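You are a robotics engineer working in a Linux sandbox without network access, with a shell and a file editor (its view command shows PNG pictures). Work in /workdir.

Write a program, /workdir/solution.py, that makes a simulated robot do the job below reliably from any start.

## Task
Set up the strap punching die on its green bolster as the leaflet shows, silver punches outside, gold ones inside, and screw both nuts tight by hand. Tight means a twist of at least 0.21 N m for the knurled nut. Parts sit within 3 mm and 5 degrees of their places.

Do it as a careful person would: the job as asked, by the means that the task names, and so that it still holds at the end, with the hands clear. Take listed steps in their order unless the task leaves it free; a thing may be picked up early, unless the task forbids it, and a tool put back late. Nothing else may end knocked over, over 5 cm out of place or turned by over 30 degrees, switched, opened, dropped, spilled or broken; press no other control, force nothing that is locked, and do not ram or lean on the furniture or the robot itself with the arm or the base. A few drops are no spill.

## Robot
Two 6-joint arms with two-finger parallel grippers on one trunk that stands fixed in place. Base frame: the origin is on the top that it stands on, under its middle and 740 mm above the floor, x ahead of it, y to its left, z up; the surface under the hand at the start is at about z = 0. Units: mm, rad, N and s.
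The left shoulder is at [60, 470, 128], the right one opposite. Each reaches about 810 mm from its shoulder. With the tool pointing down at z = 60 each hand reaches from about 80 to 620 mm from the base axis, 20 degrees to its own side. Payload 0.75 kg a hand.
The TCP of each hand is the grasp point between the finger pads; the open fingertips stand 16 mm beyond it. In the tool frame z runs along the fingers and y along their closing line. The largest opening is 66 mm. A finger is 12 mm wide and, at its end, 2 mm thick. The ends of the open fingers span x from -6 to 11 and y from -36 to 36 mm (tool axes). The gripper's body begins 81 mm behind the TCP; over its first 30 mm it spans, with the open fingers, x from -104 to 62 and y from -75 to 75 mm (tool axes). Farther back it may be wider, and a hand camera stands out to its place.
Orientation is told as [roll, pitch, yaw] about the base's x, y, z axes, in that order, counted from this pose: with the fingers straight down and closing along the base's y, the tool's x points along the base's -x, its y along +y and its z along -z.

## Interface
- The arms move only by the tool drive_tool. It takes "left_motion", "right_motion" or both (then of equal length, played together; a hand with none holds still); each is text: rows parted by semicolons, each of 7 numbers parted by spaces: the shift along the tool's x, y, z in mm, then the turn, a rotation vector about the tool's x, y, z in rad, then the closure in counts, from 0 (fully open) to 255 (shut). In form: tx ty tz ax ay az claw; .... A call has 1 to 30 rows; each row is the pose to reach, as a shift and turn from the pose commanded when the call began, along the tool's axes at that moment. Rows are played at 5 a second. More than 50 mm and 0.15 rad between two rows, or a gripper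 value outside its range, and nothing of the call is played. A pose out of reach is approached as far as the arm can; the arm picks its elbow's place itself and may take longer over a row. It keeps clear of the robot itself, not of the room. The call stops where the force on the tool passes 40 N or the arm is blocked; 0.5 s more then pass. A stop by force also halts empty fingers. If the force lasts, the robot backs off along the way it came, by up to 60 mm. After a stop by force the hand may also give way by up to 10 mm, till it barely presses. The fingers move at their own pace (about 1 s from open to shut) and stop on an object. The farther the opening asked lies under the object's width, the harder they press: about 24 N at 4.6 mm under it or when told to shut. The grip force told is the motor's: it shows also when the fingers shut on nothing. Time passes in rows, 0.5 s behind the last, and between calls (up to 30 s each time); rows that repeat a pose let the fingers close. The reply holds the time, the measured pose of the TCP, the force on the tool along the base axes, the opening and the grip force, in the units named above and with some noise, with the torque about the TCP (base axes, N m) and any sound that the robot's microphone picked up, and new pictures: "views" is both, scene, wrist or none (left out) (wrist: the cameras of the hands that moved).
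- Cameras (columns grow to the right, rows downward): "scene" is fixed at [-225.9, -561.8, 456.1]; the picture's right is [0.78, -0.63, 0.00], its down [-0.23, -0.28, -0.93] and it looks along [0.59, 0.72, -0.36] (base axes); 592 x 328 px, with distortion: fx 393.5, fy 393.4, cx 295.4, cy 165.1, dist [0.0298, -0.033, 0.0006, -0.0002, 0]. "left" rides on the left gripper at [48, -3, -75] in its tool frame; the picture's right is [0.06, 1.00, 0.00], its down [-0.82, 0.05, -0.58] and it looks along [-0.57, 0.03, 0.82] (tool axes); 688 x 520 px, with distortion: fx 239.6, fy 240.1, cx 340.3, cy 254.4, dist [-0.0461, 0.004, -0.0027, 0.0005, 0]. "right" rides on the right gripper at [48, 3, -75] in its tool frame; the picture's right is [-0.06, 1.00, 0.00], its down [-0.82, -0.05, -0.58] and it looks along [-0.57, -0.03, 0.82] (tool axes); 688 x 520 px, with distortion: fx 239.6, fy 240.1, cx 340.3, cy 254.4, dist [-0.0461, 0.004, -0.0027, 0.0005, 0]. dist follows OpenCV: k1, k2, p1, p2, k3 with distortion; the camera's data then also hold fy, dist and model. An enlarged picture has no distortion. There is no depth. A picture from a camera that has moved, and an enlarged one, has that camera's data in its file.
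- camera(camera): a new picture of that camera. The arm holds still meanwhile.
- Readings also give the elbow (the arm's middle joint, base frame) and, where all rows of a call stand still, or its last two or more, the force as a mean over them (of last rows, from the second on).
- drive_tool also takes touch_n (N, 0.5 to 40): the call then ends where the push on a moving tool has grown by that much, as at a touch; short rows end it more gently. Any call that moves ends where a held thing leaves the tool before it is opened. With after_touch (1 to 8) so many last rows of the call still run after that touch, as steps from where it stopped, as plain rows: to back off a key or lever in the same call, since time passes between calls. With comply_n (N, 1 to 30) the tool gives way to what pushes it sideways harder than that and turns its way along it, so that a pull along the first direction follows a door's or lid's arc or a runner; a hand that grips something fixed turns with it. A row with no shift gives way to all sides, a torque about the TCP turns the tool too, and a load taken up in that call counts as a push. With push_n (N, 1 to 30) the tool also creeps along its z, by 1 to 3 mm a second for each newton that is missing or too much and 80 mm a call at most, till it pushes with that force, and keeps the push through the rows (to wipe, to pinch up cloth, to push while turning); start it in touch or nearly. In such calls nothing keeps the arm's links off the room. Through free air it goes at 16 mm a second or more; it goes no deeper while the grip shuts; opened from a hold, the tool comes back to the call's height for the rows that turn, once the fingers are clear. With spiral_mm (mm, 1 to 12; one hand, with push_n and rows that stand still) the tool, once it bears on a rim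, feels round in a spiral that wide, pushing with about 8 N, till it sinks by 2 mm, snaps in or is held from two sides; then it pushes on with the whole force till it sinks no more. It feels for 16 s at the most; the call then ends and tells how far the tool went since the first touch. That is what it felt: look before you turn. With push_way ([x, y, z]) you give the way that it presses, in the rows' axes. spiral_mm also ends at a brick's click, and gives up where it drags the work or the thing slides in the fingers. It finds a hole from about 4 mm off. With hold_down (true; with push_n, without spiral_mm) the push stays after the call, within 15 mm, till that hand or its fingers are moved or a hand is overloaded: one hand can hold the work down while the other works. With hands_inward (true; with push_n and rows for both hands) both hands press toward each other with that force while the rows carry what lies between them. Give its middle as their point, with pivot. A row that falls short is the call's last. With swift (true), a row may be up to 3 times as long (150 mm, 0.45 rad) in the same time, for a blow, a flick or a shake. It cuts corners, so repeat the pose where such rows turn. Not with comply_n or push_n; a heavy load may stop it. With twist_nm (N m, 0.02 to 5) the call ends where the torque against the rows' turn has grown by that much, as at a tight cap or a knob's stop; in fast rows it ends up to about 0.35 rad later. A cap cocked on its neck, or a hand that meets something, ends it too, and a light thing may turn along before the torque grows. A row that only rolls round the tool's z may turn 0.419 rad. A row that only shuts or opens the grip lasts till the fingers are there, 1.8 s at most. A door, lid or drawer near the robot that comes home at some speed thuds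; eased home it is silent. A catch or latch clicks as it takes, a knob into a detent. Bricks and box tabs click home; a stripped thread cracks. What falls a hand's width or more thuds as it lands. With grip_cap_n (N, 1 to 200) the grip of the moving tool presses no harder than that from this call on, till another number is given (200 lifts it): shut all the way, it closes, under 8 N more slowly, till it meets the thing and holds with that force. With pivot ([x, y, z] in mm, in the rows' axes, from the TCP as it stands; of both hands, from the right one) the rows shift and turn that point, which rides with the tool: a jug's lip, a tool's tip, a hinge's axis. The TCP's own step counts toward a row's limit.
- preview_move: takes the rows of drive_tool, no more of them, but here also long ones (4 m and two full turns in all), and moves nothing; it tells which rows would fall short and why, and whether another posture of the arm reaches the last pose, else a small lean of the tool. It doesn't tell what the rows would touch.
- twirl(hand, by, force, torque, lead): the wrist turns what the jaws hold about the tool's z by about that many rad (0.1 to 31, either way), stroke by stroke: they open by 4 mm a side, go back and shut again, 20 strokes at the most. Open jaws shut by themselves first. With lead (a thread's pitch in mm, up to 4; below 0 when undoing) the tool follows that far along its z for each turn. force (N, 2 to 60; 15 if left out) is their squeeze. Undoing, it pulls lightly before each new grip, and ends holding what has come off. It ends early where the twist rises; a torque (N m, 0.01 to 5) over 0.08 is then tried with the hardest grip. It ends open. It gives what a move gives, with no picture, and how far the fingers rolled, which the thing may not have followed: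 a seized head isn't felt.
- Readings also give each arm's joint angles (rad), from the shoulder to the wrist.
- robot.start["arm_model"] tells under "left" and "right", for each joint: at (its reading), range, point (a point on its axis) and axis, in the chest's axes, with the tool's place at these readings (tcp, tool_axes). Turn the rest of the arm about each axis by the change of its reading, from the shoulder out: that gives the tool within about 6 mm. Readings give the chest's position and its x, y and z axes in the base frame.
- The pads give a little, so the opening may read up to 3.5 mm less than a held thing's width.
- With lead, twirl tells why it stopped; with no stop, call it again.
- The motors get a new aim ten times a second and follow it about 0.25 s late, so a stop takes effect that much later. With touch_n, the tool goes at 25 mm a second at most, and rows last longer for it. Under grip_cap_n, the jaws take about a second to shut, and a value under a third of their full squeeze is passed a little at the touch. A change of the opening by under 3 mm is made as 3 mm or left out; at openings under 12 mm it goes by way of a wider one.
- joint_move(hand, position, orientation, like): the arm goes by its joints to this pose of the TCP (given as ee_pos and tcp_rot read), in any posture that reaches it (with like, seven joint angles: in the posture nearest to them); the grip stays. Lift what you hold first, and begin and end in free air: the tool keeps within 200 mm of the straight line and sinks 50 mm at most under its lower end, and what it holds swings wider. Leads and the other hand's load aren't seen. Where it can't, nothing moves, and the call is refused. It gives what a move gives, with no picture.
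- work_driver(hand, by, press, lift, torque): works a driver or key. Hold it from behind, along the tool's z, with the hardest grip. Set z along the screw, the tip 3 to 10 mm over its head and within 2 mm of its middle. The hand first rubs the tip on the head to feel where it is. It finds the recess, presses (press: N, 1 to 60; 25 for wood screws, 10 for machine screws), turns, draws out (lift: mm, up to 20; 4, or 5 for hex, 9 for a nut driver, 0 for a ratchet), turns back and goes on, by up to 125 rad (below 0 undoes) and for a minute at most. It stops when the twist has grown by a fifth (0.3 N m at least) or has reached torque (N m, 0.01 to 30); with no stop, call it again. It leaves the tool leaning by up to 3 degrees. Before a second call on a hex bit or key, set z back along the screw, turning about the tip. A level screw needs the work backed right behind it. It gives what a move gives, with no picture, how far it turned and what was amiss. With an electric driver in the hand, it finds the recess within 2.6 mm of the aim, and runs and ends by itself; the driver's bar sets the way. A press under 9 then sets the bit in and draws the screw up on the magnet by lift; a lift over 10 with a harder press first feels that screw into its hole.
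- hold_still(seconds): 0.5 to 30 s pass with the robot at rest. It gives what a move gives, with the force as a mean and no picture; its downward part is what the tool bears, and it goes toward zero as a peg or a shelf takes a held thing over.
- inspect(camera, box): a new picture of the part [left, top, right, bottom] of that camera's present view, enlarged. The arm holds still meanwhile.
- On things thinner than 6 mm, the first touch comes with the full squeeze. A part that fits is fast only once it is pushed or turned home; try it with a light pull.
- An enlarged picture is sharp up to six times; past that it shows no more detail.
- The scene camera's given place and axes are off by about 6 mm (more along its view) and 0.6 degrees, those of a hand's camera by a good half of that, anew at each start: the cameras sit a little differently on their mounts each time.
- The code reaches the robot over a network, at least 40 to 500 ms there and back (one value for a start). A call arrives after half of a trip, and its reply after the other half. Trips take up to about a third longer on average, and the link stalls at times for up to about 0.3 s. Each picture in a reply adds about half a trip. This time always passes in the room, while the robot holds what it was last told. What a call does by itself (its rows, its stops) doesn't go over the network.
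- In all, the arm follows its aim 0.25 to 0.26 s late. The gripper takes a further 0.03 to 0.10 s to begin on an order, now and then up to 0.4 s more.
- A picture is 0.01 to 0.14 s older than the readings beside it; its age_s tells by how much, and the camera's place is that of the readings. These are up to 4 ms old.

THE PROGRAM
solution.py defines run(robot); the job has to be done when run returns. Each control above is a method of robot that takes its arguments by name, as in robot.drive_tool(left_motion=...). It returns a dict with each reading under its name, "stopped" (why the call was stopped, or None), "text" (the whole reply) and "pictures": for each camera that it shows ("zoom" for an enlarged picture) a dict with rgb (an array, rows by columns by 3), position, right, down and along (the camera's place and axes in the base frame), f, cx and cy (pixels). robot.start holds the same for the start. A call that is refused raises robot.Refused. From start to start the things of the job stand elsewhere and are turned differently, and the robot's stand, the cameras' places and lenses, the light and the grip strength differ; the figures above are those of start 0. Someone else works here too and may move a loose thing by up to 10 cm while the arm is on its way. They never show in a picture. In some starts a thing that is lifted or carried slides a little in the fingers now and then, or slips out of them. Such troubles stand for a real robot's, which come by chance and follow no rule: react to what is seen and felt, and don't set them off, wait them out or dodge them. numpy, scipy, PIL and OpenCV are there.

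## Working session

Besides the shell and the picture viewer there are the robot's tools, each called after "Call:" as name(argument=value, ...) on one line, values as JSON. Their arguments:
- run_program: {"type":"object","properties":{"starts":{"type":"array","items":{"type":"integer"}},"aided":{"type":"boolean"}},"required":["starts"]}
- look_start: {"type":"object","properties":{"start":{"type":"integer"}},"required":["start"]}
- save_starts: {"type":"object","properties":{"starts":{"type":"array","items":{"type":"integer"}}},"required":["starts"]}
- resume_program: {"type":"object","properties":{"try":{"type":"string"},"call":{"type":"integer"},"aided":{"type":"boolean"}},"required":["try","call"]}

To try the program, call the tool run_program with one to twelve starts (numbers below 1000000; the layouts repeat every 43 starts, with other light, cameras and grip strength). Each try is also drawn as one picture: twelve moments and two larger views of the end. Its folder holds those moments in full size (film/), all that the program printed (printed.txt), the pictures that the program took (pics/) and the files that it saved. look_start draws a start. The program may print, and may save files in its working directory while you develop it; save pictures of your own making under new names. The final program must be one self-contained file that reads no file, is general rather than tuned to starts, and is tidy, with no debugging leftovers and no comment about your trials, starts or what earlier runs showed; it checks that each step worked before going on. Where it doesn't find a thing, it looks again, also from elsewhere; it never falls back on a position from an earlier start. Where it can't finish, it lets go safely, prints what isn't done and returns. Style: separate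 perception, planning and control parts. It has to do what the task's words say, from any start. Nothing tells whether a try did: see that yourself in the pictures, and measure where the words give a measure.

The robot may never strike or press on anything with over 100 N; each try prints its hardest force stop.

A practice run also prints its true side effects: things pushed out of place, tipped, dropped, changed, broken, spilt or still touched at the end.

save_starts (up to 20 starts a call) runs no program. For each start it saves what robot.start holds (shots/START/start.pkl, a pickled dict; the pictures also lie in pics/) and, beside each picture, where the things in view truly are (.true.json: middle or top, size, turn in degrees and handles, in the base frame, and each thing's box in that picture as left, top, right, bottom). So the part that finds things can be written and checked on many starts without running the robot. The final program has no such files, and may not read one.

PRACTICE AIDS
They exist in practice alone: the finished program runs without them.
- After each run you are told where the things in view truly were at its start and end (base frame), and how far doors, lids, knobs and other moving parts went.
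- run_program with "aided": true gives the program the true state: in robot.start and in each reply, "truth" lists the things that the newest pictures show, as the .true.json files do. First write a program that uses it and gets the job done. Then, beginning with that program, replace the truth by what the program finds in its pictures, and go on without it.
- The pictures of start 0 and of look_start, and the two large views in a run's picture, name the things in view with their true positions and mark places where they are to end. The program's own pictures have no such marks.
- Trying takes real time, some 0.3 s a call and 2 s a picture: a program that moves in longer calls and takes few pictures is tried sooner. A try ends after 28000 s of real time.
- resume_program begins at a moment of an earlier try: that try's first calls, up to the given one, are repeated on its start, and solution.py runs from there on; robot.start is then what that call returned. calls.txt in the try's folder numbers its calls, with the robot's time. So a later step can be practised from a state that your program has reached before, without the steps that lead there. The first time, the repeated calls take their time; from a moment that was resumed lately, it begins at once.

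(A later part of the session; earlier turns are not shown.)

```bash
cd /workdir && cat src/f_planning.py
```

```text
# ======================================================================================
# Planning
# ======================================================================================

MAX_REACH = 598.0
FULL_OPENING = 66.0
HOVER = 9.0
LEANS = np.radians([0, 12, -12, 24, -24, 36, -36, 46, -46])
TURNING_LEANS = np.radians([36, 45, 54, 90, 126, 135, 144])
SPINS = np.radians(np.arange(-180, 180, 15))


@functools.lru_cache(maxsize=None)
def gripper_points(opening):
    """Points on the gripper's hull in the tool's frame."""
    levels, back, front, thickness = (-70, -44, -20, 4, 16), (-29, -29, -17, -6, -1.5), (29, 29, 17, 12, 9), (30, 30, 19, 8, 2)
    points = []
    for z in (16, 12, 8, 4, -1, -7, -13, -20, -28, -36, -44, -56):
        x_range = np.interp(z, levels, back), np.interp(z, levels, front)
        for side in SIDES:
            y_range = side * opening / 2, side * (opening / 2 + np.interp(z, levels, thickness))
            points.append(face_points(x_range, y_range, z, 5 if z > -20 else 8))
    for x_range, y_range, z in (((-32, 24), (-75, 75), -70), ((38, 64), (-14, 14), -70), ((20, 64), (-25, 25), -88),
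                                ((-115, -30), (-26, 26), -96), ((-45, 45), (-45, 45), -130),
                                ((-45, 45), (-45, 45), -200)):
        points.append(face_points(x_range, y_range, z, 8))
    return np.vstack(points)


class HeightMap:
    """How high things stand over the table, also widened by several margins."""

    CELL, ORIGIN, SHAPE = 2.0, np.array([-160.0, -700.0]), (470, 700)
    MARGINS = (0, 2, 5, 10, 18)

    def __init__(self, background, things):
        self.heights = background.copy()
        for thing in things:
            points = thing_points(thing, 1.4)
            np.maximum.at(self.heights, self.cells(points), points[:, 2])
        self.widened = [self.widen(self.heights, margin) for margin in self.MARGINS]

    @classmethod
    def widen(cls, values, margin):
        size = 2 * int(np.ceil(margin / cls.CELL)) + 1
        return cv2.dilate(values, cv2.getStructuringElement(cv2.MORPH_ELLIPSE, (size, size)))

    @classmethod
    def grid(cls):
        end = cls.ORIGIN + cls.CELL * np.array(cls.SHAPE)
        return table_grid((cls.ORIGIN[0], end[0]), (cls.ORIGIN[1], end[1]), 0, cls.CELL)

    @classmethod
    def cells(cls, points):
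        index = np.rint((points[..., :2] - cls.ORIGIN) / cls.CELL).astype(int)
        return np.clip(index[..., 0], 0, cls.SHAPE[0] - 1), np.clip(index[..., 1], 0, cls.SHAPE[1] - 1)

    @classmethod
    def room_round(cls, heights):
        """Each cell's distance from the nearest one that is not bare."""
        return cv2.distanceTransform((heights < 1).astype(np.uint8), cv2.DIST_L2, 5) * cls.CELL

    def clearance(self, points):
        """The widest margin that the points keep, or -1 where they touch something."""
        cells, kept = self.cells(points), -1
        for margin, heights in zip(self.MARGINS, self.widened):
            if np.any(points[:, 2] < heights[cells]):
                break
            kept = margin
        return kept

    def lets_pass(self, points):
        """Whether the points are above all loose things and keep as wide a berth of the rest as height can give."""
        return points[:, 2].min() > 50 and self.clearance(points) >= self.clearance(points + 250 * EZ)

    def top_under(self, thing):
        return float(self.heights[self.cells(thing_points(thing, 4.0))].max())

    def gripper_clearance(self, tool, opening):
        hull = gripper_points(round(opening))
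        points = apply(tool, hull)
        points[:, 2] -= np.interp(hull[:, 2], (-60, 0), (6, 0.5))
        return self.clearance(points)


def fixture_heights(views, shoulders):
    """Heights of the robot itself and of the leaflets, which rise like roofs from their front edges."""
    grid = HeightMap.grid()
    paper = ((colour_plan(views, "white", grid)[0] > 0.45) & (grid[..., 0] > 420)).astype(np.uint8)
    paper = cv2.morphologyEx(paper, cv2.MORPH_CLOSE, np.ones((25, 25)))
    paper = cv2.dilate(cv2.morphologyEx(paper, cv2.MORPH_OPEN, np.ones((25, 85))), np.ones((3, 15)))
    behind_edge = np.cumsum(np.cumsum(paper, 0) > 0, 0) * HeightMap.CELL
    heights = np.minimum(2.4 * behind_edge, 280)
    for centre, radius, height in (*((shoulder[:2], 100, 25) for shoulder in shoulders),
                                   *((shoulder[:2], 75, 200) for shoulder in shoulders), ((0, 0), 48, 600)):
        heights[norm(grid[..., :2] - centre, axis=-1) < radius] = height
    return heights.astype(np.float32)


def clutter_heights(views, things, halo):
    """A cautious height for whatever is neither bare table nor one of the things with the shadow round it."""
    grid = HeightMap.grid()
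    table, seen = colour_plan(views, "table", grid)
    taken = (table < 0.45) | (seen == 0)
    for thing in things:
        heights = HeightMap(np.zeros(HeightMap.SHAPE, np.float32), [thing]).heights
        taken &= HeightMap.room_round(heights) > halo + 0.45 * heights.max()
    return 40 * cv2.morphologyEx(taken.astype(np.float32), cv2.MORPH_OPEN, np.ones((7, 7)))


@dataclass
class Station:
    """A pose of a thing where a hand takes or leaves it, and how far straight up from there it has to come."""
    pose: np.ndarray
    rise: float = 35.0
    drop: float = 0.0
    seat: "Seat" = None


@dataclass(eq=False)
class Seat:
    """Where a part belongs in the frame of a base, and the height at which it begins to go in or on."""
    kind: Kind
    base: Thing
    x: float
    y: float
    z: float
    entry: float
    slack: float
    drop: float = 0.0
    part: Thing = None

    def frame(self, base_pose=None):
        return (self.base.pose if base_pose is None else base_pose) @ flat(self.x, self.y, 0, self.z)

    @property
    def travel(self):
        return self.entry - self.z

    @property
    def station(self):
        return Station(self.frame(), self.travel + HOVER, self.drop, self)

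    def poses_on_the_way(self):
        return [shifted(self.frame(), EZ * z) for z in np.arange(0, self.travel + 3.5, 3.5)]

    def depth(self, offset):
        """How far all of a part with this pose in the seat's frame is past the entry; None if askew or beside it."""
        if tilt_of(offset) < 0.11 and norm(offset[:2, 3]) < 3.5:
            reach = 0 if self.kind.is_round else 0.85 * self.kind.body.half_y
            return self.travel - offset[2, 3] - reach * abs(offset[2, 1])

    def is_home(self, offset):
        proud = apply(offset, self.kind.body.outline(0)[0])[:, 2].max()
        return proud < 3 and norm(offset[:2, 3]) < 3 and tilt_of(offset) < 0.09


def die_steps(bolster):
    """The leaflet's steps in their order."""
    def on_pillars(kind, z, slack, drop=0.0):
        return [Seat(kind, bolster, 0, side * PILLAR_Y, z, STUD_TOP, slack, drop) for side in SIDES]

    def in_plate(kind, y, slack):
        return [Seat(kind, bolster, 0, side * y, 30, 50, slack) for side in SIDES]

    return [[Seat(PAD, bolster, 0, 0, POCKET_FLOOR, BOLSTER_TOP, 0.6)],
            [Seat(PEG, bolster, x, y, 8, BOLSTER_TOP, 0.7) for x, y in PEG_HOLES],
            on_pillars(BUSH, BOLSTER_TOP, 1.6, 14),
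            [Seat(PLATE, bolster, 0, 0, 38, STUD_TOP, 1.4)],
            in_plate(GOLD_PUNCH, INNER_Y, 0.9),
            in_plate(SILVER_PUNCH, OUTER_Y, 0.7),
            on_pillars(SPRING, 50, 1.6),
            [Seat(BAR, bolster, 0, 0, 90, STUD_TOP, 1.4)],
            on_pillars(NUT, 100, 0.7)]


@dataclass
class Stance:
    """How a hand stands to a thing at a station; the hold is the thing's pose in the tool's frame."""
    hand: str
    tool: np.ndarray
    hold: np.ndarray
    opening: float
    drop: float
    cost: float


@dataclass
class Leg:
    """One carry or drag of a thing by one hand."""
    cost: float = np.inf
    take: Stance = None
    leave: Stance = None
    end: Station = None
    dragged: bool = False


def grip_width(kind, hold):
    by_shank = kind.has_shank and apply(inv(hold), PADS)[2] < kind.body.bottom - 6
    return 2 * kind.solids[int(by_shank)].half_x


def hold_on(kind, lean=0.0, along=0.0, tips=None):
    """The hold that has the pads on a thing's body, the fingertips a little above the body's lower end."""
    rotation = tool_rotation(np.pi / 2, lean)
    pad = PADS * (0, 1, 1) if kind is NUT else PADS
    lowest = min((rotation @ (corner - pad))[2] for corner in (FINGER_NEAR, FINGER_FAR))
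    tips = kind.body.bottom + (tips or {PAD: 5.5, SPRING: 20.0, BAR: 2.5, NUT: 1.5}.get(kind, 3.0))
    return inv(pose(rotation, np.array([0, along, tips - lowest]) - rotation @ pad))


def carrying_holds(kind, leans=LEANS):
    """Holds by a thing's middle, each with its cost."""
    return [(7 * lean ** 2 + 2 * abs(lean) + 0.5 * (lean < 0), hold_on(kind, lean)) for lean in leans]


def turning_holds(kind):
    """Holds across a round thing by which it is shifted on its side, laid down or stood up."""
    def hold(lean, point, room):
        rotation = tool_rotation(np.pi / 2, lean)
        return inv(pose(rotation, point - rotation @ (PADS + EZ * np.clip(15.5 - 1.4 * room, 0, 7))))

    room = min(kind.body.radius, (kind.body.top - kind.body.bottom) / 2)
    holds = [(0.0, hold(side * lean, kind.middle, room)) for lean in TURNING_LEANS for side in SIDES]
    if kind in PUNCHES:
        holds += [(2.0, hold(side * np.pi / 2, EZ * z, 8)) for z in (28, 18) for side in SIDES]
    return holds


def dragging_holds(kind):
    """Holds anywhere along a long thing, also by its upper edge alone."""
    return [(abs(along) / 50 + tips / 4, hold_on(kind, 0, along, tips)) for along in (0, 30, -30, 55, -55, 85, -85)
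            for tips in (3, kind.body.top - 4.5) if abs(along) < kind.body.half_y - 8]


def best_apart(spots, distance, count):
    """The poses of the worthiest spots that keep a distance from each other."""
    chosen = []
    for _, frame in sorted(spots, key=lambda spot: -spot[0]):
        if len(chosen) < count and all(norm(frame[:3, 3] - other[:3, 3]) > distance for other in chosen):
            chosen.append(frame)
    return chosen


class Planner:
    """Chooses hands, grasps and paths."""

    CLEARANCE_COST = {18: 0.0, 10: 0.4, 5: 1.5, 2: 5.0, 0: 14.0}
    RELAY_COST = 4.0

    def __init__(self, kinematics):
        self.kinematics = kinematics

    def strain(self, hand, tool):
        """0 for an easy pose, more toward the arm's limits, infinite beyond them."""
        arm = self.kinematics[hand]
        wrist = arm.wrist(tool)
        if not 190 < norm(wrist) < MAX_REACH or norm(wrist[:2]) < 110:
            return np.inf
        waist, rise, _, forearm, pitch, roll = arm.inverse(tool)
        if (abs(waist) > 2.4 or rise < 0.22 or abs(forearm) > 1.5 or not 0.4 < pitch < arm.pitch_limit - 0.1
                or abs(roll) > arm.roll_limit - 0.2):
            return np.inf
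        return 1.5 * ramp(norm(wrist), 565, MAX_REACH) + 0.15 * abs(roll) + 2 * ramp(abs(roll), 2.4, 3.0)

    def stance(self, hand, kind, station, hold, heights, taking, spins=None):
        """The best spin and opening for a hand with a given hold at a station, or None.

        As a last resort, a finger's sloping back may brush along a neighbour on its way down.
        """
        best, width = None, grip_width(kind, hold)
        for spin in spins or (SPINS if kind.is_round and not is_on_side(station.pose) else (0, np.pi)):
            tool = station.pose @ flat(0, 0, spin) @ inv(hold)
            if tool[2, 2] > -0.5:
                continue
            low = shifted(tool, EZ * station.drop)
            cost = max(self.strain(hand, low), self.strain(hand, shifted(tool, EZ * station.rise)))
            for slack, penalty in ((20, 0.0), (13, 0.6), (8, 2.5), (1, 18.0)) if taking else ((11, 0.0), (7, 1.5)):
                if cost + penalty >= (best.cost if best else np.inf):
                    break
                clearance = heights.gripper_clearance(low, width + slack)
                if clearance >= 0:
                    total = cost + penalty + self.CLEARANCE_COST[clearance]
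                    if best is None or total < best.cost:
                        best = Stance(hand, tool, hold, width + max(slack, 7), station.drop, total)
        return best

    def transfer(self, kind, source, target, heights, holds, spins=None):
        """The cheapest way for one hand to bring a thing from one station to another."""
        best = Leg()
        for (cost, hold), hand in itertools.product(holds, HANDS):
            leave = cost < best.cost and self.stance(hand, kind, target, hold, heights, False, spins)
            take = leave and cost + leave.cost < best.cost and self.stance(hand, kind, source, hold, heights, True, spins)
            if take and cost + take.cost + leave.cost < best.cost:
                best = Leg(cost + take.cost + leave.cost, take, leave, target)
        return best

    def free_spots(self, kind, heights, count=5):
        """Roomy places on the table that both arms reach."""
        room = HeightMap.room_round(heights.heights)
        plan = surface_points(kind.body, 10.0)
        spots = []
        for x, y, yaw in itertools.product(range(110, 480, 15), range(-135, 136, 15),
                                           [0] if kind.is_round else np.radians([0, 45, 90, 135])):
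            frame = flat(x, y, yaw)
            space = room[HeightMap.cells(apply(frame, plan))].min()
            farthest = max(norm(arm.shoulder[:2] - (x, y)) for arm in self.kinematics.values())
            if space > 8:
                spots.append((min(space, 45) - 0.6 * max(farthest - 520, 0) - 0.3 * max(170 - x, 0), frame))
        return best_apart(spots, 35, count)

    def turning_spots(self, heights):
        """For each arm the widest clearings within its easy reach."""
        room, frames = HeightMap.room_round(heights.heights), []
        for arm in self.kinematics.values():
            points = table_grid((90, 450), (-480, 480), 0, 15).reshape(-1, 3)
            reach = norm(points[:, :2] - arm.shoulder[:2], axis=1)
            worth = np.minimum(room[HeightMap.cells(points)], 90) - 0.4 * np.maximum(np.abs(reach - 370) - 60, 0)
            frames += best_apart([(each, pose(position=point)) for each, point in zip(worth, points) if each > 25], 70, 2)
        return frames

    def upright_stops(self, kind, stands, heights):
        """Where a part can be left upright: in an empty hole of the stand, or on the table."""
        if not kind.has_shank:
            return [Station(frame) for frame in self.free_spots(kind, heights)]
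        holes = [Seat(kind, stand, x, y, depth_in_stand(kind), STAND_TOP, 0.8) for stand in stands for x, y in STAND_HOLES]
        return [hole.station for hole in holes if heights.top_under(Thing(kind, hole.frame())) < STAND_TOP + 2]

    def side_stops(self, kind, heights):
        """Where and which way round a part can be left on its side."""
        return [Station(spot @ side) for spot in self.turning_spots(heights) for side in side_poses(kind, np.pi / 4)]

    @staticmethod
    def drag_spots(kind, source, heights):
        """Places near a thing that it can slide to in a straight line."""
        points = surface_points(kind.body, 10.0) + EZ
        for x, y in ((20, 0), (-20, 0), (38, 0), (-38, 0), (0, 45), (0, -45), (20, 45), (-20, 45), (20, -45), (-20, -45)):
            way = [source.pose @ flat(x * share, y * share) for share in (0.25, 0.5, 0.75, 1)]
            if all(heights.clearance(apply(frame, points)) >= 2 for frame in way):
                yield Station(way[-1])

    def first_leg(self, kind, source, targets, heights, last_holds, detours):
        """The first leg of the cheapest way to one of the targets, straight or by one detour (stop, holds, spins)."""
        def last_leg(start):
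            return min((self.transfer(kind, start, target, heights, last_holds) for target in targets),
                       key=lambda leg: leg.cost, default=Leg())

        best = last_leg(source)
        for stop, holds, spins in detours:
            if best.cost > self.RELAY_COST + 2:
                leg = self.transfer(kind, source, stop, heights, holds, spins)
                cost = leg.cost + self.RELAY_COST
                cost += last_leg(stop).cost if cost < best.cost else 0
                if cost < best.cost:
                    best = Leg(cost, leg.take, leg.leave, stop, spins is not None)
        return best

    def route(self, kind, source, seat, stands, heights):
        """The next leg toward a seat: straight there, to a stop, a drag out of a tight corner, or a turn upright."""
        stops = self.upright_stops(kind, stands, heights)
        if not is_upright(source.pose):
            holds = turning_holds(kind)
            stops += [seat.station] if kind.has_shank else [Station(spot) for spot in self.turning_spots(heights)]
            return self.first_leg(kind, source, stops, heights, holds,
                                  [(stop, holds, None) for stop in self.side_stops(kind, heights)])
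        detours = [(stop, carrying_holds(kind), None) for stop in stops]
        if not kind.is_round:
            detours += [(stop, dragging_holds(kind), [spin]) for stop in self.drag_spots(kind, source, heights)
                        for spin in (0, np.pi)]
        return self.first_leg(kind, source, [seat.station], heights,
                              carrying_holds(kind, LEANS[:1] if kind is NUT else LEANS), detours)

    def viewpoints(self, hand, frame):
        """Poses from which a hand's camera sees a place from close by and from several sides."""
        arm, tools = self.kinematics[hand], []
        toward = unit((frame[:3, 3] - arm.shoulder) * (1, 1, 0))
        bearing = np.arctan2(toward[1], toward[0])
        for swing, lean, along in ((0, 0.3, 0), (1.6, 0, -50), (-1.6, 0, 40), (0.7, 0.1, 60), (-0.8, 0.2, -40)):
            for back, extra in itertools.product(range(0, 300, 20), (0, 0.2, 0.4)):
                rotation = tool_rotation(bearing + swing * (1 - extra * 2), lean + extra)
                sight = rotation @ unit(np.array([-0.18, 0, 1]))
                middle = apply(frame, (0, along, BOLSTER_TOP)) - toward * back * 0.5
                tool = pose(rotation, middle - sight * 235 / -sight[2] - rotation @ (48, 0, -75))
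                tool[2, 3] = max(tool[2, 3], 175)
                if np.isfinite(self.strain(hand, tool)) and tool[0, 3] < 420:
                    tools.append(tool)
                    break
        return tools
```

```bash
cd /workdir && cat src/g_control.py dev/harness.py dev/build.py dev/sum.py dev/drop1.py
```

```text
# ======================================================================================
# Control
# ======================================================================================


class Setback(Exception):
    """A step did not work out as planned."""


def eased(count):
    share = np.arange(1, count + 1) / count
    return share * share * (3 - 2 * share)


def between(start, end, share):
    step = to_six(inv(start) @ end)
    return start @ to_pose(step * share)


class Arm:
    """Moves one hand to true poses, making up for the joints' offsets, sag and friction."""

    SAG = np.array([0, 40, 28, 45, 28, 0]) * 1e-6
    FRICTION = np.array([2.0, 11, 8, 3.5, 4, 4.7]) * 1e-3
    SHAKE = np.array([8.0, 26, 26, 16, 16, 16]) * 1e-3
    SHOULDER = np.eye(6)[1]

    def __init__(self, robot, hand, kinematics, calibration):
        self.robot, self.hand, self.kinematics, self.calibration = robot, hand, kinematics, calibration
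        self.reading = dict(robot.start)
        self.claw = 0
        self.tint = np.ones(3)
        self.bias = np.zeros(6)
        self.command = self.aim = None

    def call(self, name, **arguments):
        try:
            reply = getattr(self.robot, name)(**arguments)
        except self.robot.Refused as refusal:
            raise Setback(f"the {self.hand} arm refused: {refusal}") from None
        self.reading.update(reply)
        return reply

    @property
    def read_tool(self):
        rotation = Rotation.from_euler("xyz", self.reading[f"{self.hand}_tcp_rot"]).as_matrix() @ TOOL_DOWN
        return pose(rotation, self.reading[f"{self.hand}_ee_pos"])

    @property
    def angles(self):
        return self.kinematics.inverse(self.read_tool) + self.calibration.offsets(self.hand)

    @property
    def tool(self):
        return self.kinematics.forward(self.angles)

    @property
    def opening(self):
        return self.reading[f"{self.hand}_grip_width"]

    @property
    def twist(self):
        """The torque that the hand exerts about its own axis, clockwise as seen from the wrist."""
        return -float(self.read_tool[:3, 2] @ self.reading[f"{self.hand}_wrist_torque"])

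    def look(self, box=None):
        if box is None:
            picture = self.call("camera", camera=self.hand)["pictures"][self.hand]
        else:
            picture = self.call("inspect", camera=self.hand, box=[int(edge) for edge in box])["pictures"]["zoom"]
        view = View(picture, self.hand, self.kinematics.inverse(self.read_tool), self.read_tool, self.opening)
        view.tint = self.tint
        return self.calibration.correct(view)

    def order_for(self, angles):
        """The pose to command so that the joints, but for friction, come to rest at these true angles."""
        lever = self.kinematics.jacobian(angles, self.kinematics.forward(angles)[:3, 3])[2]
        told = angles - self.calibration.offsets(self.hand) + self.SAG * lever + self.bias
        return self.kinematics.forward(self.kinematics.limited(told))

    def anchor(self):
        """Makes the commanded pose known again; the hand must be in free air."""
        aim = self.angles
        order = self.order_for(aim)
        self.call("joint_move", hand=self.hand, position=order[:3, 3].tolist(),
                  orientation=Rotation.from_matrix(order[:3, :3] @ TOOL_DOWN).as_euler("xyz").tolist(),
                  like=list(self.reading[f"{self.hand}_joint angles"]))
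        self.aim, self.command = aim, order

    def lose_track(self):
        """After a stop the robot takes the measured pose for the commanded one."""
        self.aim, self.command = self.angles, self.read_tool

    def rows(self, orders):
        steps = (to_six(inv(self.command) @ order) for order in orders)
        return ";".join(" ".join(f"{value:.5f}" for value in step) + f" {self.claw}" for step in steps)

    def play(self, orders, **options):
        for start in range(0, len(orders), 20):
            batch = orders[start:start + 20]
            reply = self.call("drive_tool", **{f"{self.hand}_motion": self.rows(batch)}, views="none", **options)
            self.command = batch[-1]
            if reply["stopped"] or "out of reach" in reply["text"] or norm((self.read_tool - self.command)[:3, 3]) > 50:
                self.lose_track()
                raise Setback(f"the {self.hand} arm did not arrive: {reply['stopped'] or 'it fell short'}")

    def follow(self, path):
        """Moves through true joint angles, each joint led by its friction the way it is going."""
        steps = np.diff([self.aim, *path], axis=0)
        lead, orders = np.zeros(6), []
        for angles, step in zip(path, steps):
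            lead = np.clip(lead + 3 * step, -self.FRICTION, self.FRICTION)
            orders.append(self.order_for(angles + lead))
        self.aim = path[-1]
        self.play(orders)

    def line(self, start, end, speed):
        """Joint angles along a straight line, at most so many mm a row apart."""
        step = to_six(inv(start) @ end)
        count = int(np.ceil(1.5 * max(norm(step[:3]) / speed, norm(step[3:]) / 0.1, 1)))
        return [self.kinematics.inverse(between(start, end, share)) for share in eased(count)]

    def sweep(self, start, end):
        """Joint angles on the direct way between two postures."""
        tools = [self.kinematics.forward(start + share * (end - start)) for share in np.linspace(0, 1, 9)]
        steps = np.array([to_six(inv(a) @ b) for a, b in zip(tools, tools[1:])])
        count = int(np.ceil(12 * max(norm(steps[:, :3], axis=1).max() / 38, norm(steps[:, 3:], axis=1).max() / 0.12, 0.1)))
        return [start + share * (end - start) for share in eased(count)]

    def within_reach(self, tool):
        """The pose, drawn in toward the shoulder as far as is needed."""
        wrist = self.kinematics.wrist(tool)
        excess = norm(wrist[:2]) - np.sqrt(max(MAX_REACH ** 2 - wrist[2] ** 2, 1e4))
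        return shifted(tool, -max(excess, 0) * unit(wrist * (1, 1, 0)))

    def glide(self, tool, speed=20.0):
        self.follow(self.line(self.kinematics.forward(self.aim), self.within_reach(tool), speed))

    def travel(self, goal, heights=None, load=None):
        """Up, across at the lowest height that is clear for the hand and the points of its load, and down."""
        start, goal = self.kinematics.forward(self.aim), self.within_reach(goal)
        hull = np.vstack([gripper_points(FULL_OPENING)] + ([] if load is None else [load]))
        lowest = max(start[2, 3], goal[2, 3])
        for level in np.arange(lowest, max(lowest + 1, 330), 12):
            ends = [self.within_reach(shifted(tool, EZ * (level - tool[2, 3]))) for tool in (start, goal)]
            across = self.sweep(*(self.kinematics.inverse(end) for end in ends))
            if heights is None or all(heights.lets_pass(apply(self.kinematics.forward(angles), hull) - 12 * EZ)
                                      for angles in across):
                break
        up, down = (self.line(a, b, 30) if norm(a[:3, 3] - b[:3, 3]) > 0.5 else []
                    for a, b in ((start, ends[0]), (ends[1], goal)))
        self.follow(up + across + down)

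    def steady(self, angles=None, size=1.0):
        """Eases the joints out of their friction with a dying wiggle, and learns from where they come to rest."""
        self.aim = self.aim if angles is None else angles
        shares = np.linspace(1, 0.12, 13) * (-1.0) ** np.arange(13)
        self.play([self.order_for(self.aim + share * size * self.SHAKE) for share in np.r_[0.5, -shares, 0]])

    def learn(self, gain=0.6):
        self.bias = np.clip(self.bias + gain * (self.aim - self.angles), -0.03, 0.03)

    def settle(self, tolerance=1.5):
        for _ in range(3):
            self.steady()
            miss = self.kinematics.forward(self.aim)[:3, 3] - self.tool[:3, 3]
            self.learn()
            if norm(miss * (1, 1, 0.5)) < tolerance:
                break

    def raised(self, angles, height):
        """The posture with the shoulder alone turned, so that the tool comes up by about this much."""
        lever = self.kinematics.jacobian(angles, self.kinematics.forward(angles)[:3, 3])[2, 1]
        return angles + self.SHOULDER * height / lever

    def dip(self, depth):
        """Lowers the tool by the shoulder alone, which leaves the other joints where they have settled."""
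        self.follow([self.raised(self.aim, -depth * share) for share in np.linspace(0.2, 1, 5)])

    def roll_to(self, angle, step=0.4, **options):
        """Turns the wrist's last joint alone; tells why it was stopped, if it was."""
        change = angle - self.aim[5]
        steps = np.linspace(0, change, min(int(abs(change) / step) + 2, 31))[1:]
        rows = ";".join(f"0 0 0 0 0 {each:.4f} {self.claw}" for each in steps)
        reply = self.call("drive_tool", **{f"{self.hand}_motion": rows}, views="none", **options)
        self.command = self.command @ flat(0, 0, change)
        self.aim = np.r_[self.aim[:5], angle]
        if reply["stopped"]:
            self.lose_track()
        return reply["stopped"]

    def set_opening(self, width):
        self.claw = int(np.clip(round(255 * (1 - width / FULL_OPENING)), 0, 255))

    def move_fingers(self, width):
        self.set_opening(width)
        self.play([self.command] * 3)
import pickle,time,traceback,os
np.set_printoptions(precision=2,suppress=True,linewidth=200)
DEV=dict(n=0,job=None,clock=0,truth={})
def _dots(v,things,others):
    k=2;im=cv2.resize(np.ascontiguousarray(v.rgb[...,::-1]).astype(np.uint8),None,fx=k,fy=k,interpolation=cv2.INTER_CUBIC);eye=v.camera[:3,3]
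    for t in things:
        P=apply(t.pose,kind_edges(t.kind,apply(inv(t.pose),eye)).points);P=P[v.shows(P)]
        if len(P): P=P[in_sight(P,eye,list(things)+[o for o in others if norm(o.position-t.position)>6 or o.kind is not t.kind])]
        for u in v.project(P): cv2.circle(im,tuple(int(a) for a in ((u+.5)*k-.5)*16),12,(255,0,255),-1,cv2.LINE_AA,4)
    return im
def _vd(v): return {a:b for a,b in v.__dict__.items() if a!='colours'}
def _td(ts): return [(t.kind.name,t.pose.copy()) for t in ts]
def trace(tag,view=None,things=(),others=(),views=None,**k):
    DEV['n']+=1;n=DEV['n']
    f=lambda x:'%.2f'%x if isinstance(x,float) else str(x)
    with open('trace.txt','a') as o: o.write('%d c%d t%.0f %s '%(n,DEV.get('calls',0),DEV['clock'],tag)+' '.join(a+'='+f(b) for a,b in k.items())+'\n')
    if view is not None:
        pickle.dump(dict(view=_vd(view),things=_td(things),others=_td(others),all=_td(DEV['job'].things),k=k),open('dbg_%03d_%s.pkl'%(n,tag),'wb'))
    if views is not None: pickle.dump(dict(views=[_vd(v) for v in views],all=_td(DEV['job'].things),values=DEV['job'].calibration.values,bg=DEV['job'].background),open('dbg_%03d_%s.pkl'%(n,tag),'wb'))
    if tag=='plan':
        j=DEV['job'];st=dict(things=_td(j.things),bg=j.background,values=j.calibration.values,working=j.arm and j.arm.hand,seats=[j.things.index(s.part) if s.part in j.things else None for t in j.steps for s in t],arms={h:{a:getattr(x,a) for a in('claw','tint','bias','command','aim')} for h,x in j.arms.items()},start={a:b for a,b in DEV['start'].items() if a!='pictures'})
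        pickle.dump(st,open('state_%d.pkl'%DEV.get('calls',0),'wb'))
class Spy:
    def __init__(s,r): s.r=r;s.start=r.start;s.Refused=r.Refused
    def __getattr__(s,n):
        def f(**k):
            DEV['calls']=DEV.get('calls',0)+1
            r=getattr(s.r,n)(**k);DEV['clock']=r.get('clock',DEV['clock'])
            with open('replies.txt','a') as o: o.write('== %d %s %s\n%s\n'%(DEV['calls'],n,{a:(b if len(str(b))<80 else '..') for a,b in k.items()},r['text'][:1500]))
            return r
        return f
KINDS={k.name:k for k in(BOLSTER,STAND,PAD,PLATE,BAR,BUSH,SPRING,NUT,PEG,GOLD_PUNCH,SILVER_PUNCH)}
def restore(robot,path):
    st=pickle.load(open(path,'rb'));spy=Spy(robot);spy.start=DEV['start']={**st['start'],**robot.start,'arm_model':st['start']['arm_model']};j=DEV['job']=Job(spy);DEV['calls']=int(path.split('_')[-1][:-4])
    j.things=[Thing(KINDS[n],p) for n,p in st['things']];j.bolster.pose=j.things[0].pose;j.things[0]=j.bolster;j.background=st['bg'];j.calibration.values=st['values'];j.arm=j.arms[st['working']]
    for s,i in zip([s for t in j.steps for s in t],st['seats']): s.part=None if i is None else j.things[i]
    for h,x in j.arms.items(): x.__dict__.update(st['arms'][h])
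    return j
def run(robot):
    t0=time.time()
    try:
        if RESUME: restore(robot,RESUME).assemble()
        else: DEV['start']=robot.start;DEV['job']=Job(Spy(robot));DEV['job'].run()
    except Exception as e: print(repr(e) if isinstance(e,Setback) else traceback.format_exc()[-500:])
    import resource;print('real %.0f s, cpu %.0f s, %d MB'%(time.time()-t0,time.process_time(),resource.getrusage(0).ru_maxrss/1024))
RESUME=None
Job.MOST_SETBACKS=4
import sys,glob
# usage: build.py [-u letters] extra files...
a=sys.argv[1:];use=None
if a and a[0]=='-u': use=a[1];a=a[2:]
fs=[f for f in sorted(glob.glob('/workdir/src/*.py')) if use is None or f.split('/')[-1][0] in use]
open('/workdir/solution.py','w').write('\n\n'.join(open(f).read() for f in fs+a))
import sys,re
# compact summary of a trace: one line per plan
for d in sys.argv[1:]:
    print('==',d);line=''
    for l in open('/workdir/runs/%s/trace.txt'%d):
        p=l.split();tag=p[3];g=lambda k:re.search(k+r'=(\[[^\]]*\]|\S+)',l).group(1)
        v=lambda k:[float(x) for x in g(k).strip('[]').replace(',',' ').split()]
        if tag=='plan':
            if line: print(line)
            line='%s %s %s %s c%s'%(p[0],p[2],re.search(r'kind=\S+ (\S+)',l).group(1),re.sub(r"[(')\s]|ight|eft",'',l.split('how=')[1]),g('cost')[:4])+(' DRAG' if 'drag=True' in l else '')+' '
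        elif tag=='pick': line+='p%.0f'%(float(g('support'))*9.9//1)
        elif tag=='hand': line+='h%.0f'%(float(g('support'))*9.9//1)
        elif tag=='line': line+='L'
        elif tag=='dip': line+=' d%.1f '%float(g('depth'))
        elif tag=='home': line+='H%.0f/%.0f'%(v('miss')[2],sum(x*x for x in v('force'))**.5)
        elif tag=='check': o=v('off');line+=' ck%.2f(%.1f,%.1f,%.1f)'%(float(g('support')),*o[:3])
        elif tag=='nut': line+=' n%.1f'%v('at')[2]
        elif tag=='stroke' and 'stopped=None' not in l: line+='!'
        elif tag=='twist': line=re.sub(r' T[-\d.]+$','',line)+' T'+g('twist')
        elif tag=='setback': line+=' [%s:%s]'%(p[0],l.split('what=')[1].strip()[4:50])
    print(line)
def run(robot):
    DEV['start']=robot.start;j=DEV['job']=Job(Spy(robot));j.take_stock(j.calibrate())
    rng=np.random.default_rng(int(robot.start['left_ee_pos'][0]*10))
    for i,kind in enumerate((SILVER_PUNCH,PEG,GOLD_PUNCH,SILVER_PUNCH,SPRING,BUSH,NUT)):
        try:
            part=j.loose(kind)[0];seat=[s for s in j.seats if s.kind is kind][int(part.position[1]<0)]
            h=j.heights(part);leg=j.planner.transfer(kind,j.source(part,h),j.source(part,h),h,carrying_holds(kind))
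            j.pick_up(part,leg.take);arm=j.arm
            t=shifted(arm.tool,EZ*rng.uniform(5,40));arm.glide(t)
            if i in(2,3): 
                s=j.loose(STAND)[0].position;d=unit((np.array([200,np.sign(s[1])*200,0])-s)*(1,1,0));arm.glide(shifted(t,d*rng.uniform(90,130)))
            if i>4: arm.glide(t@pose(turn(EY*0.7*(1 if i==5 else -1))))
            arm.move_fingers(FULL_OPENING);j.part=None;j.things.remove(part)
            arm.glide(shifted(arm.tool,EZ*50));arm.look()
        except Exception as e: print(kind.name,repr(e));j.arm.anchor();j.part=None
    views=[];truth={}
    for hand in HANDS:
        side=SIDES[HANDS.index(hand)]
        for x,y,z,lean in j.SURVEY:
            views.append(j.look_from(hand,pose(tool_rotation(0,lean),(x,y*side,z))))
            truth[len(views)]=j.arm.reading.get('truth')
    trace('survey',views=views);pickle.dump(truth,open('truth.pkl','wb'))
```

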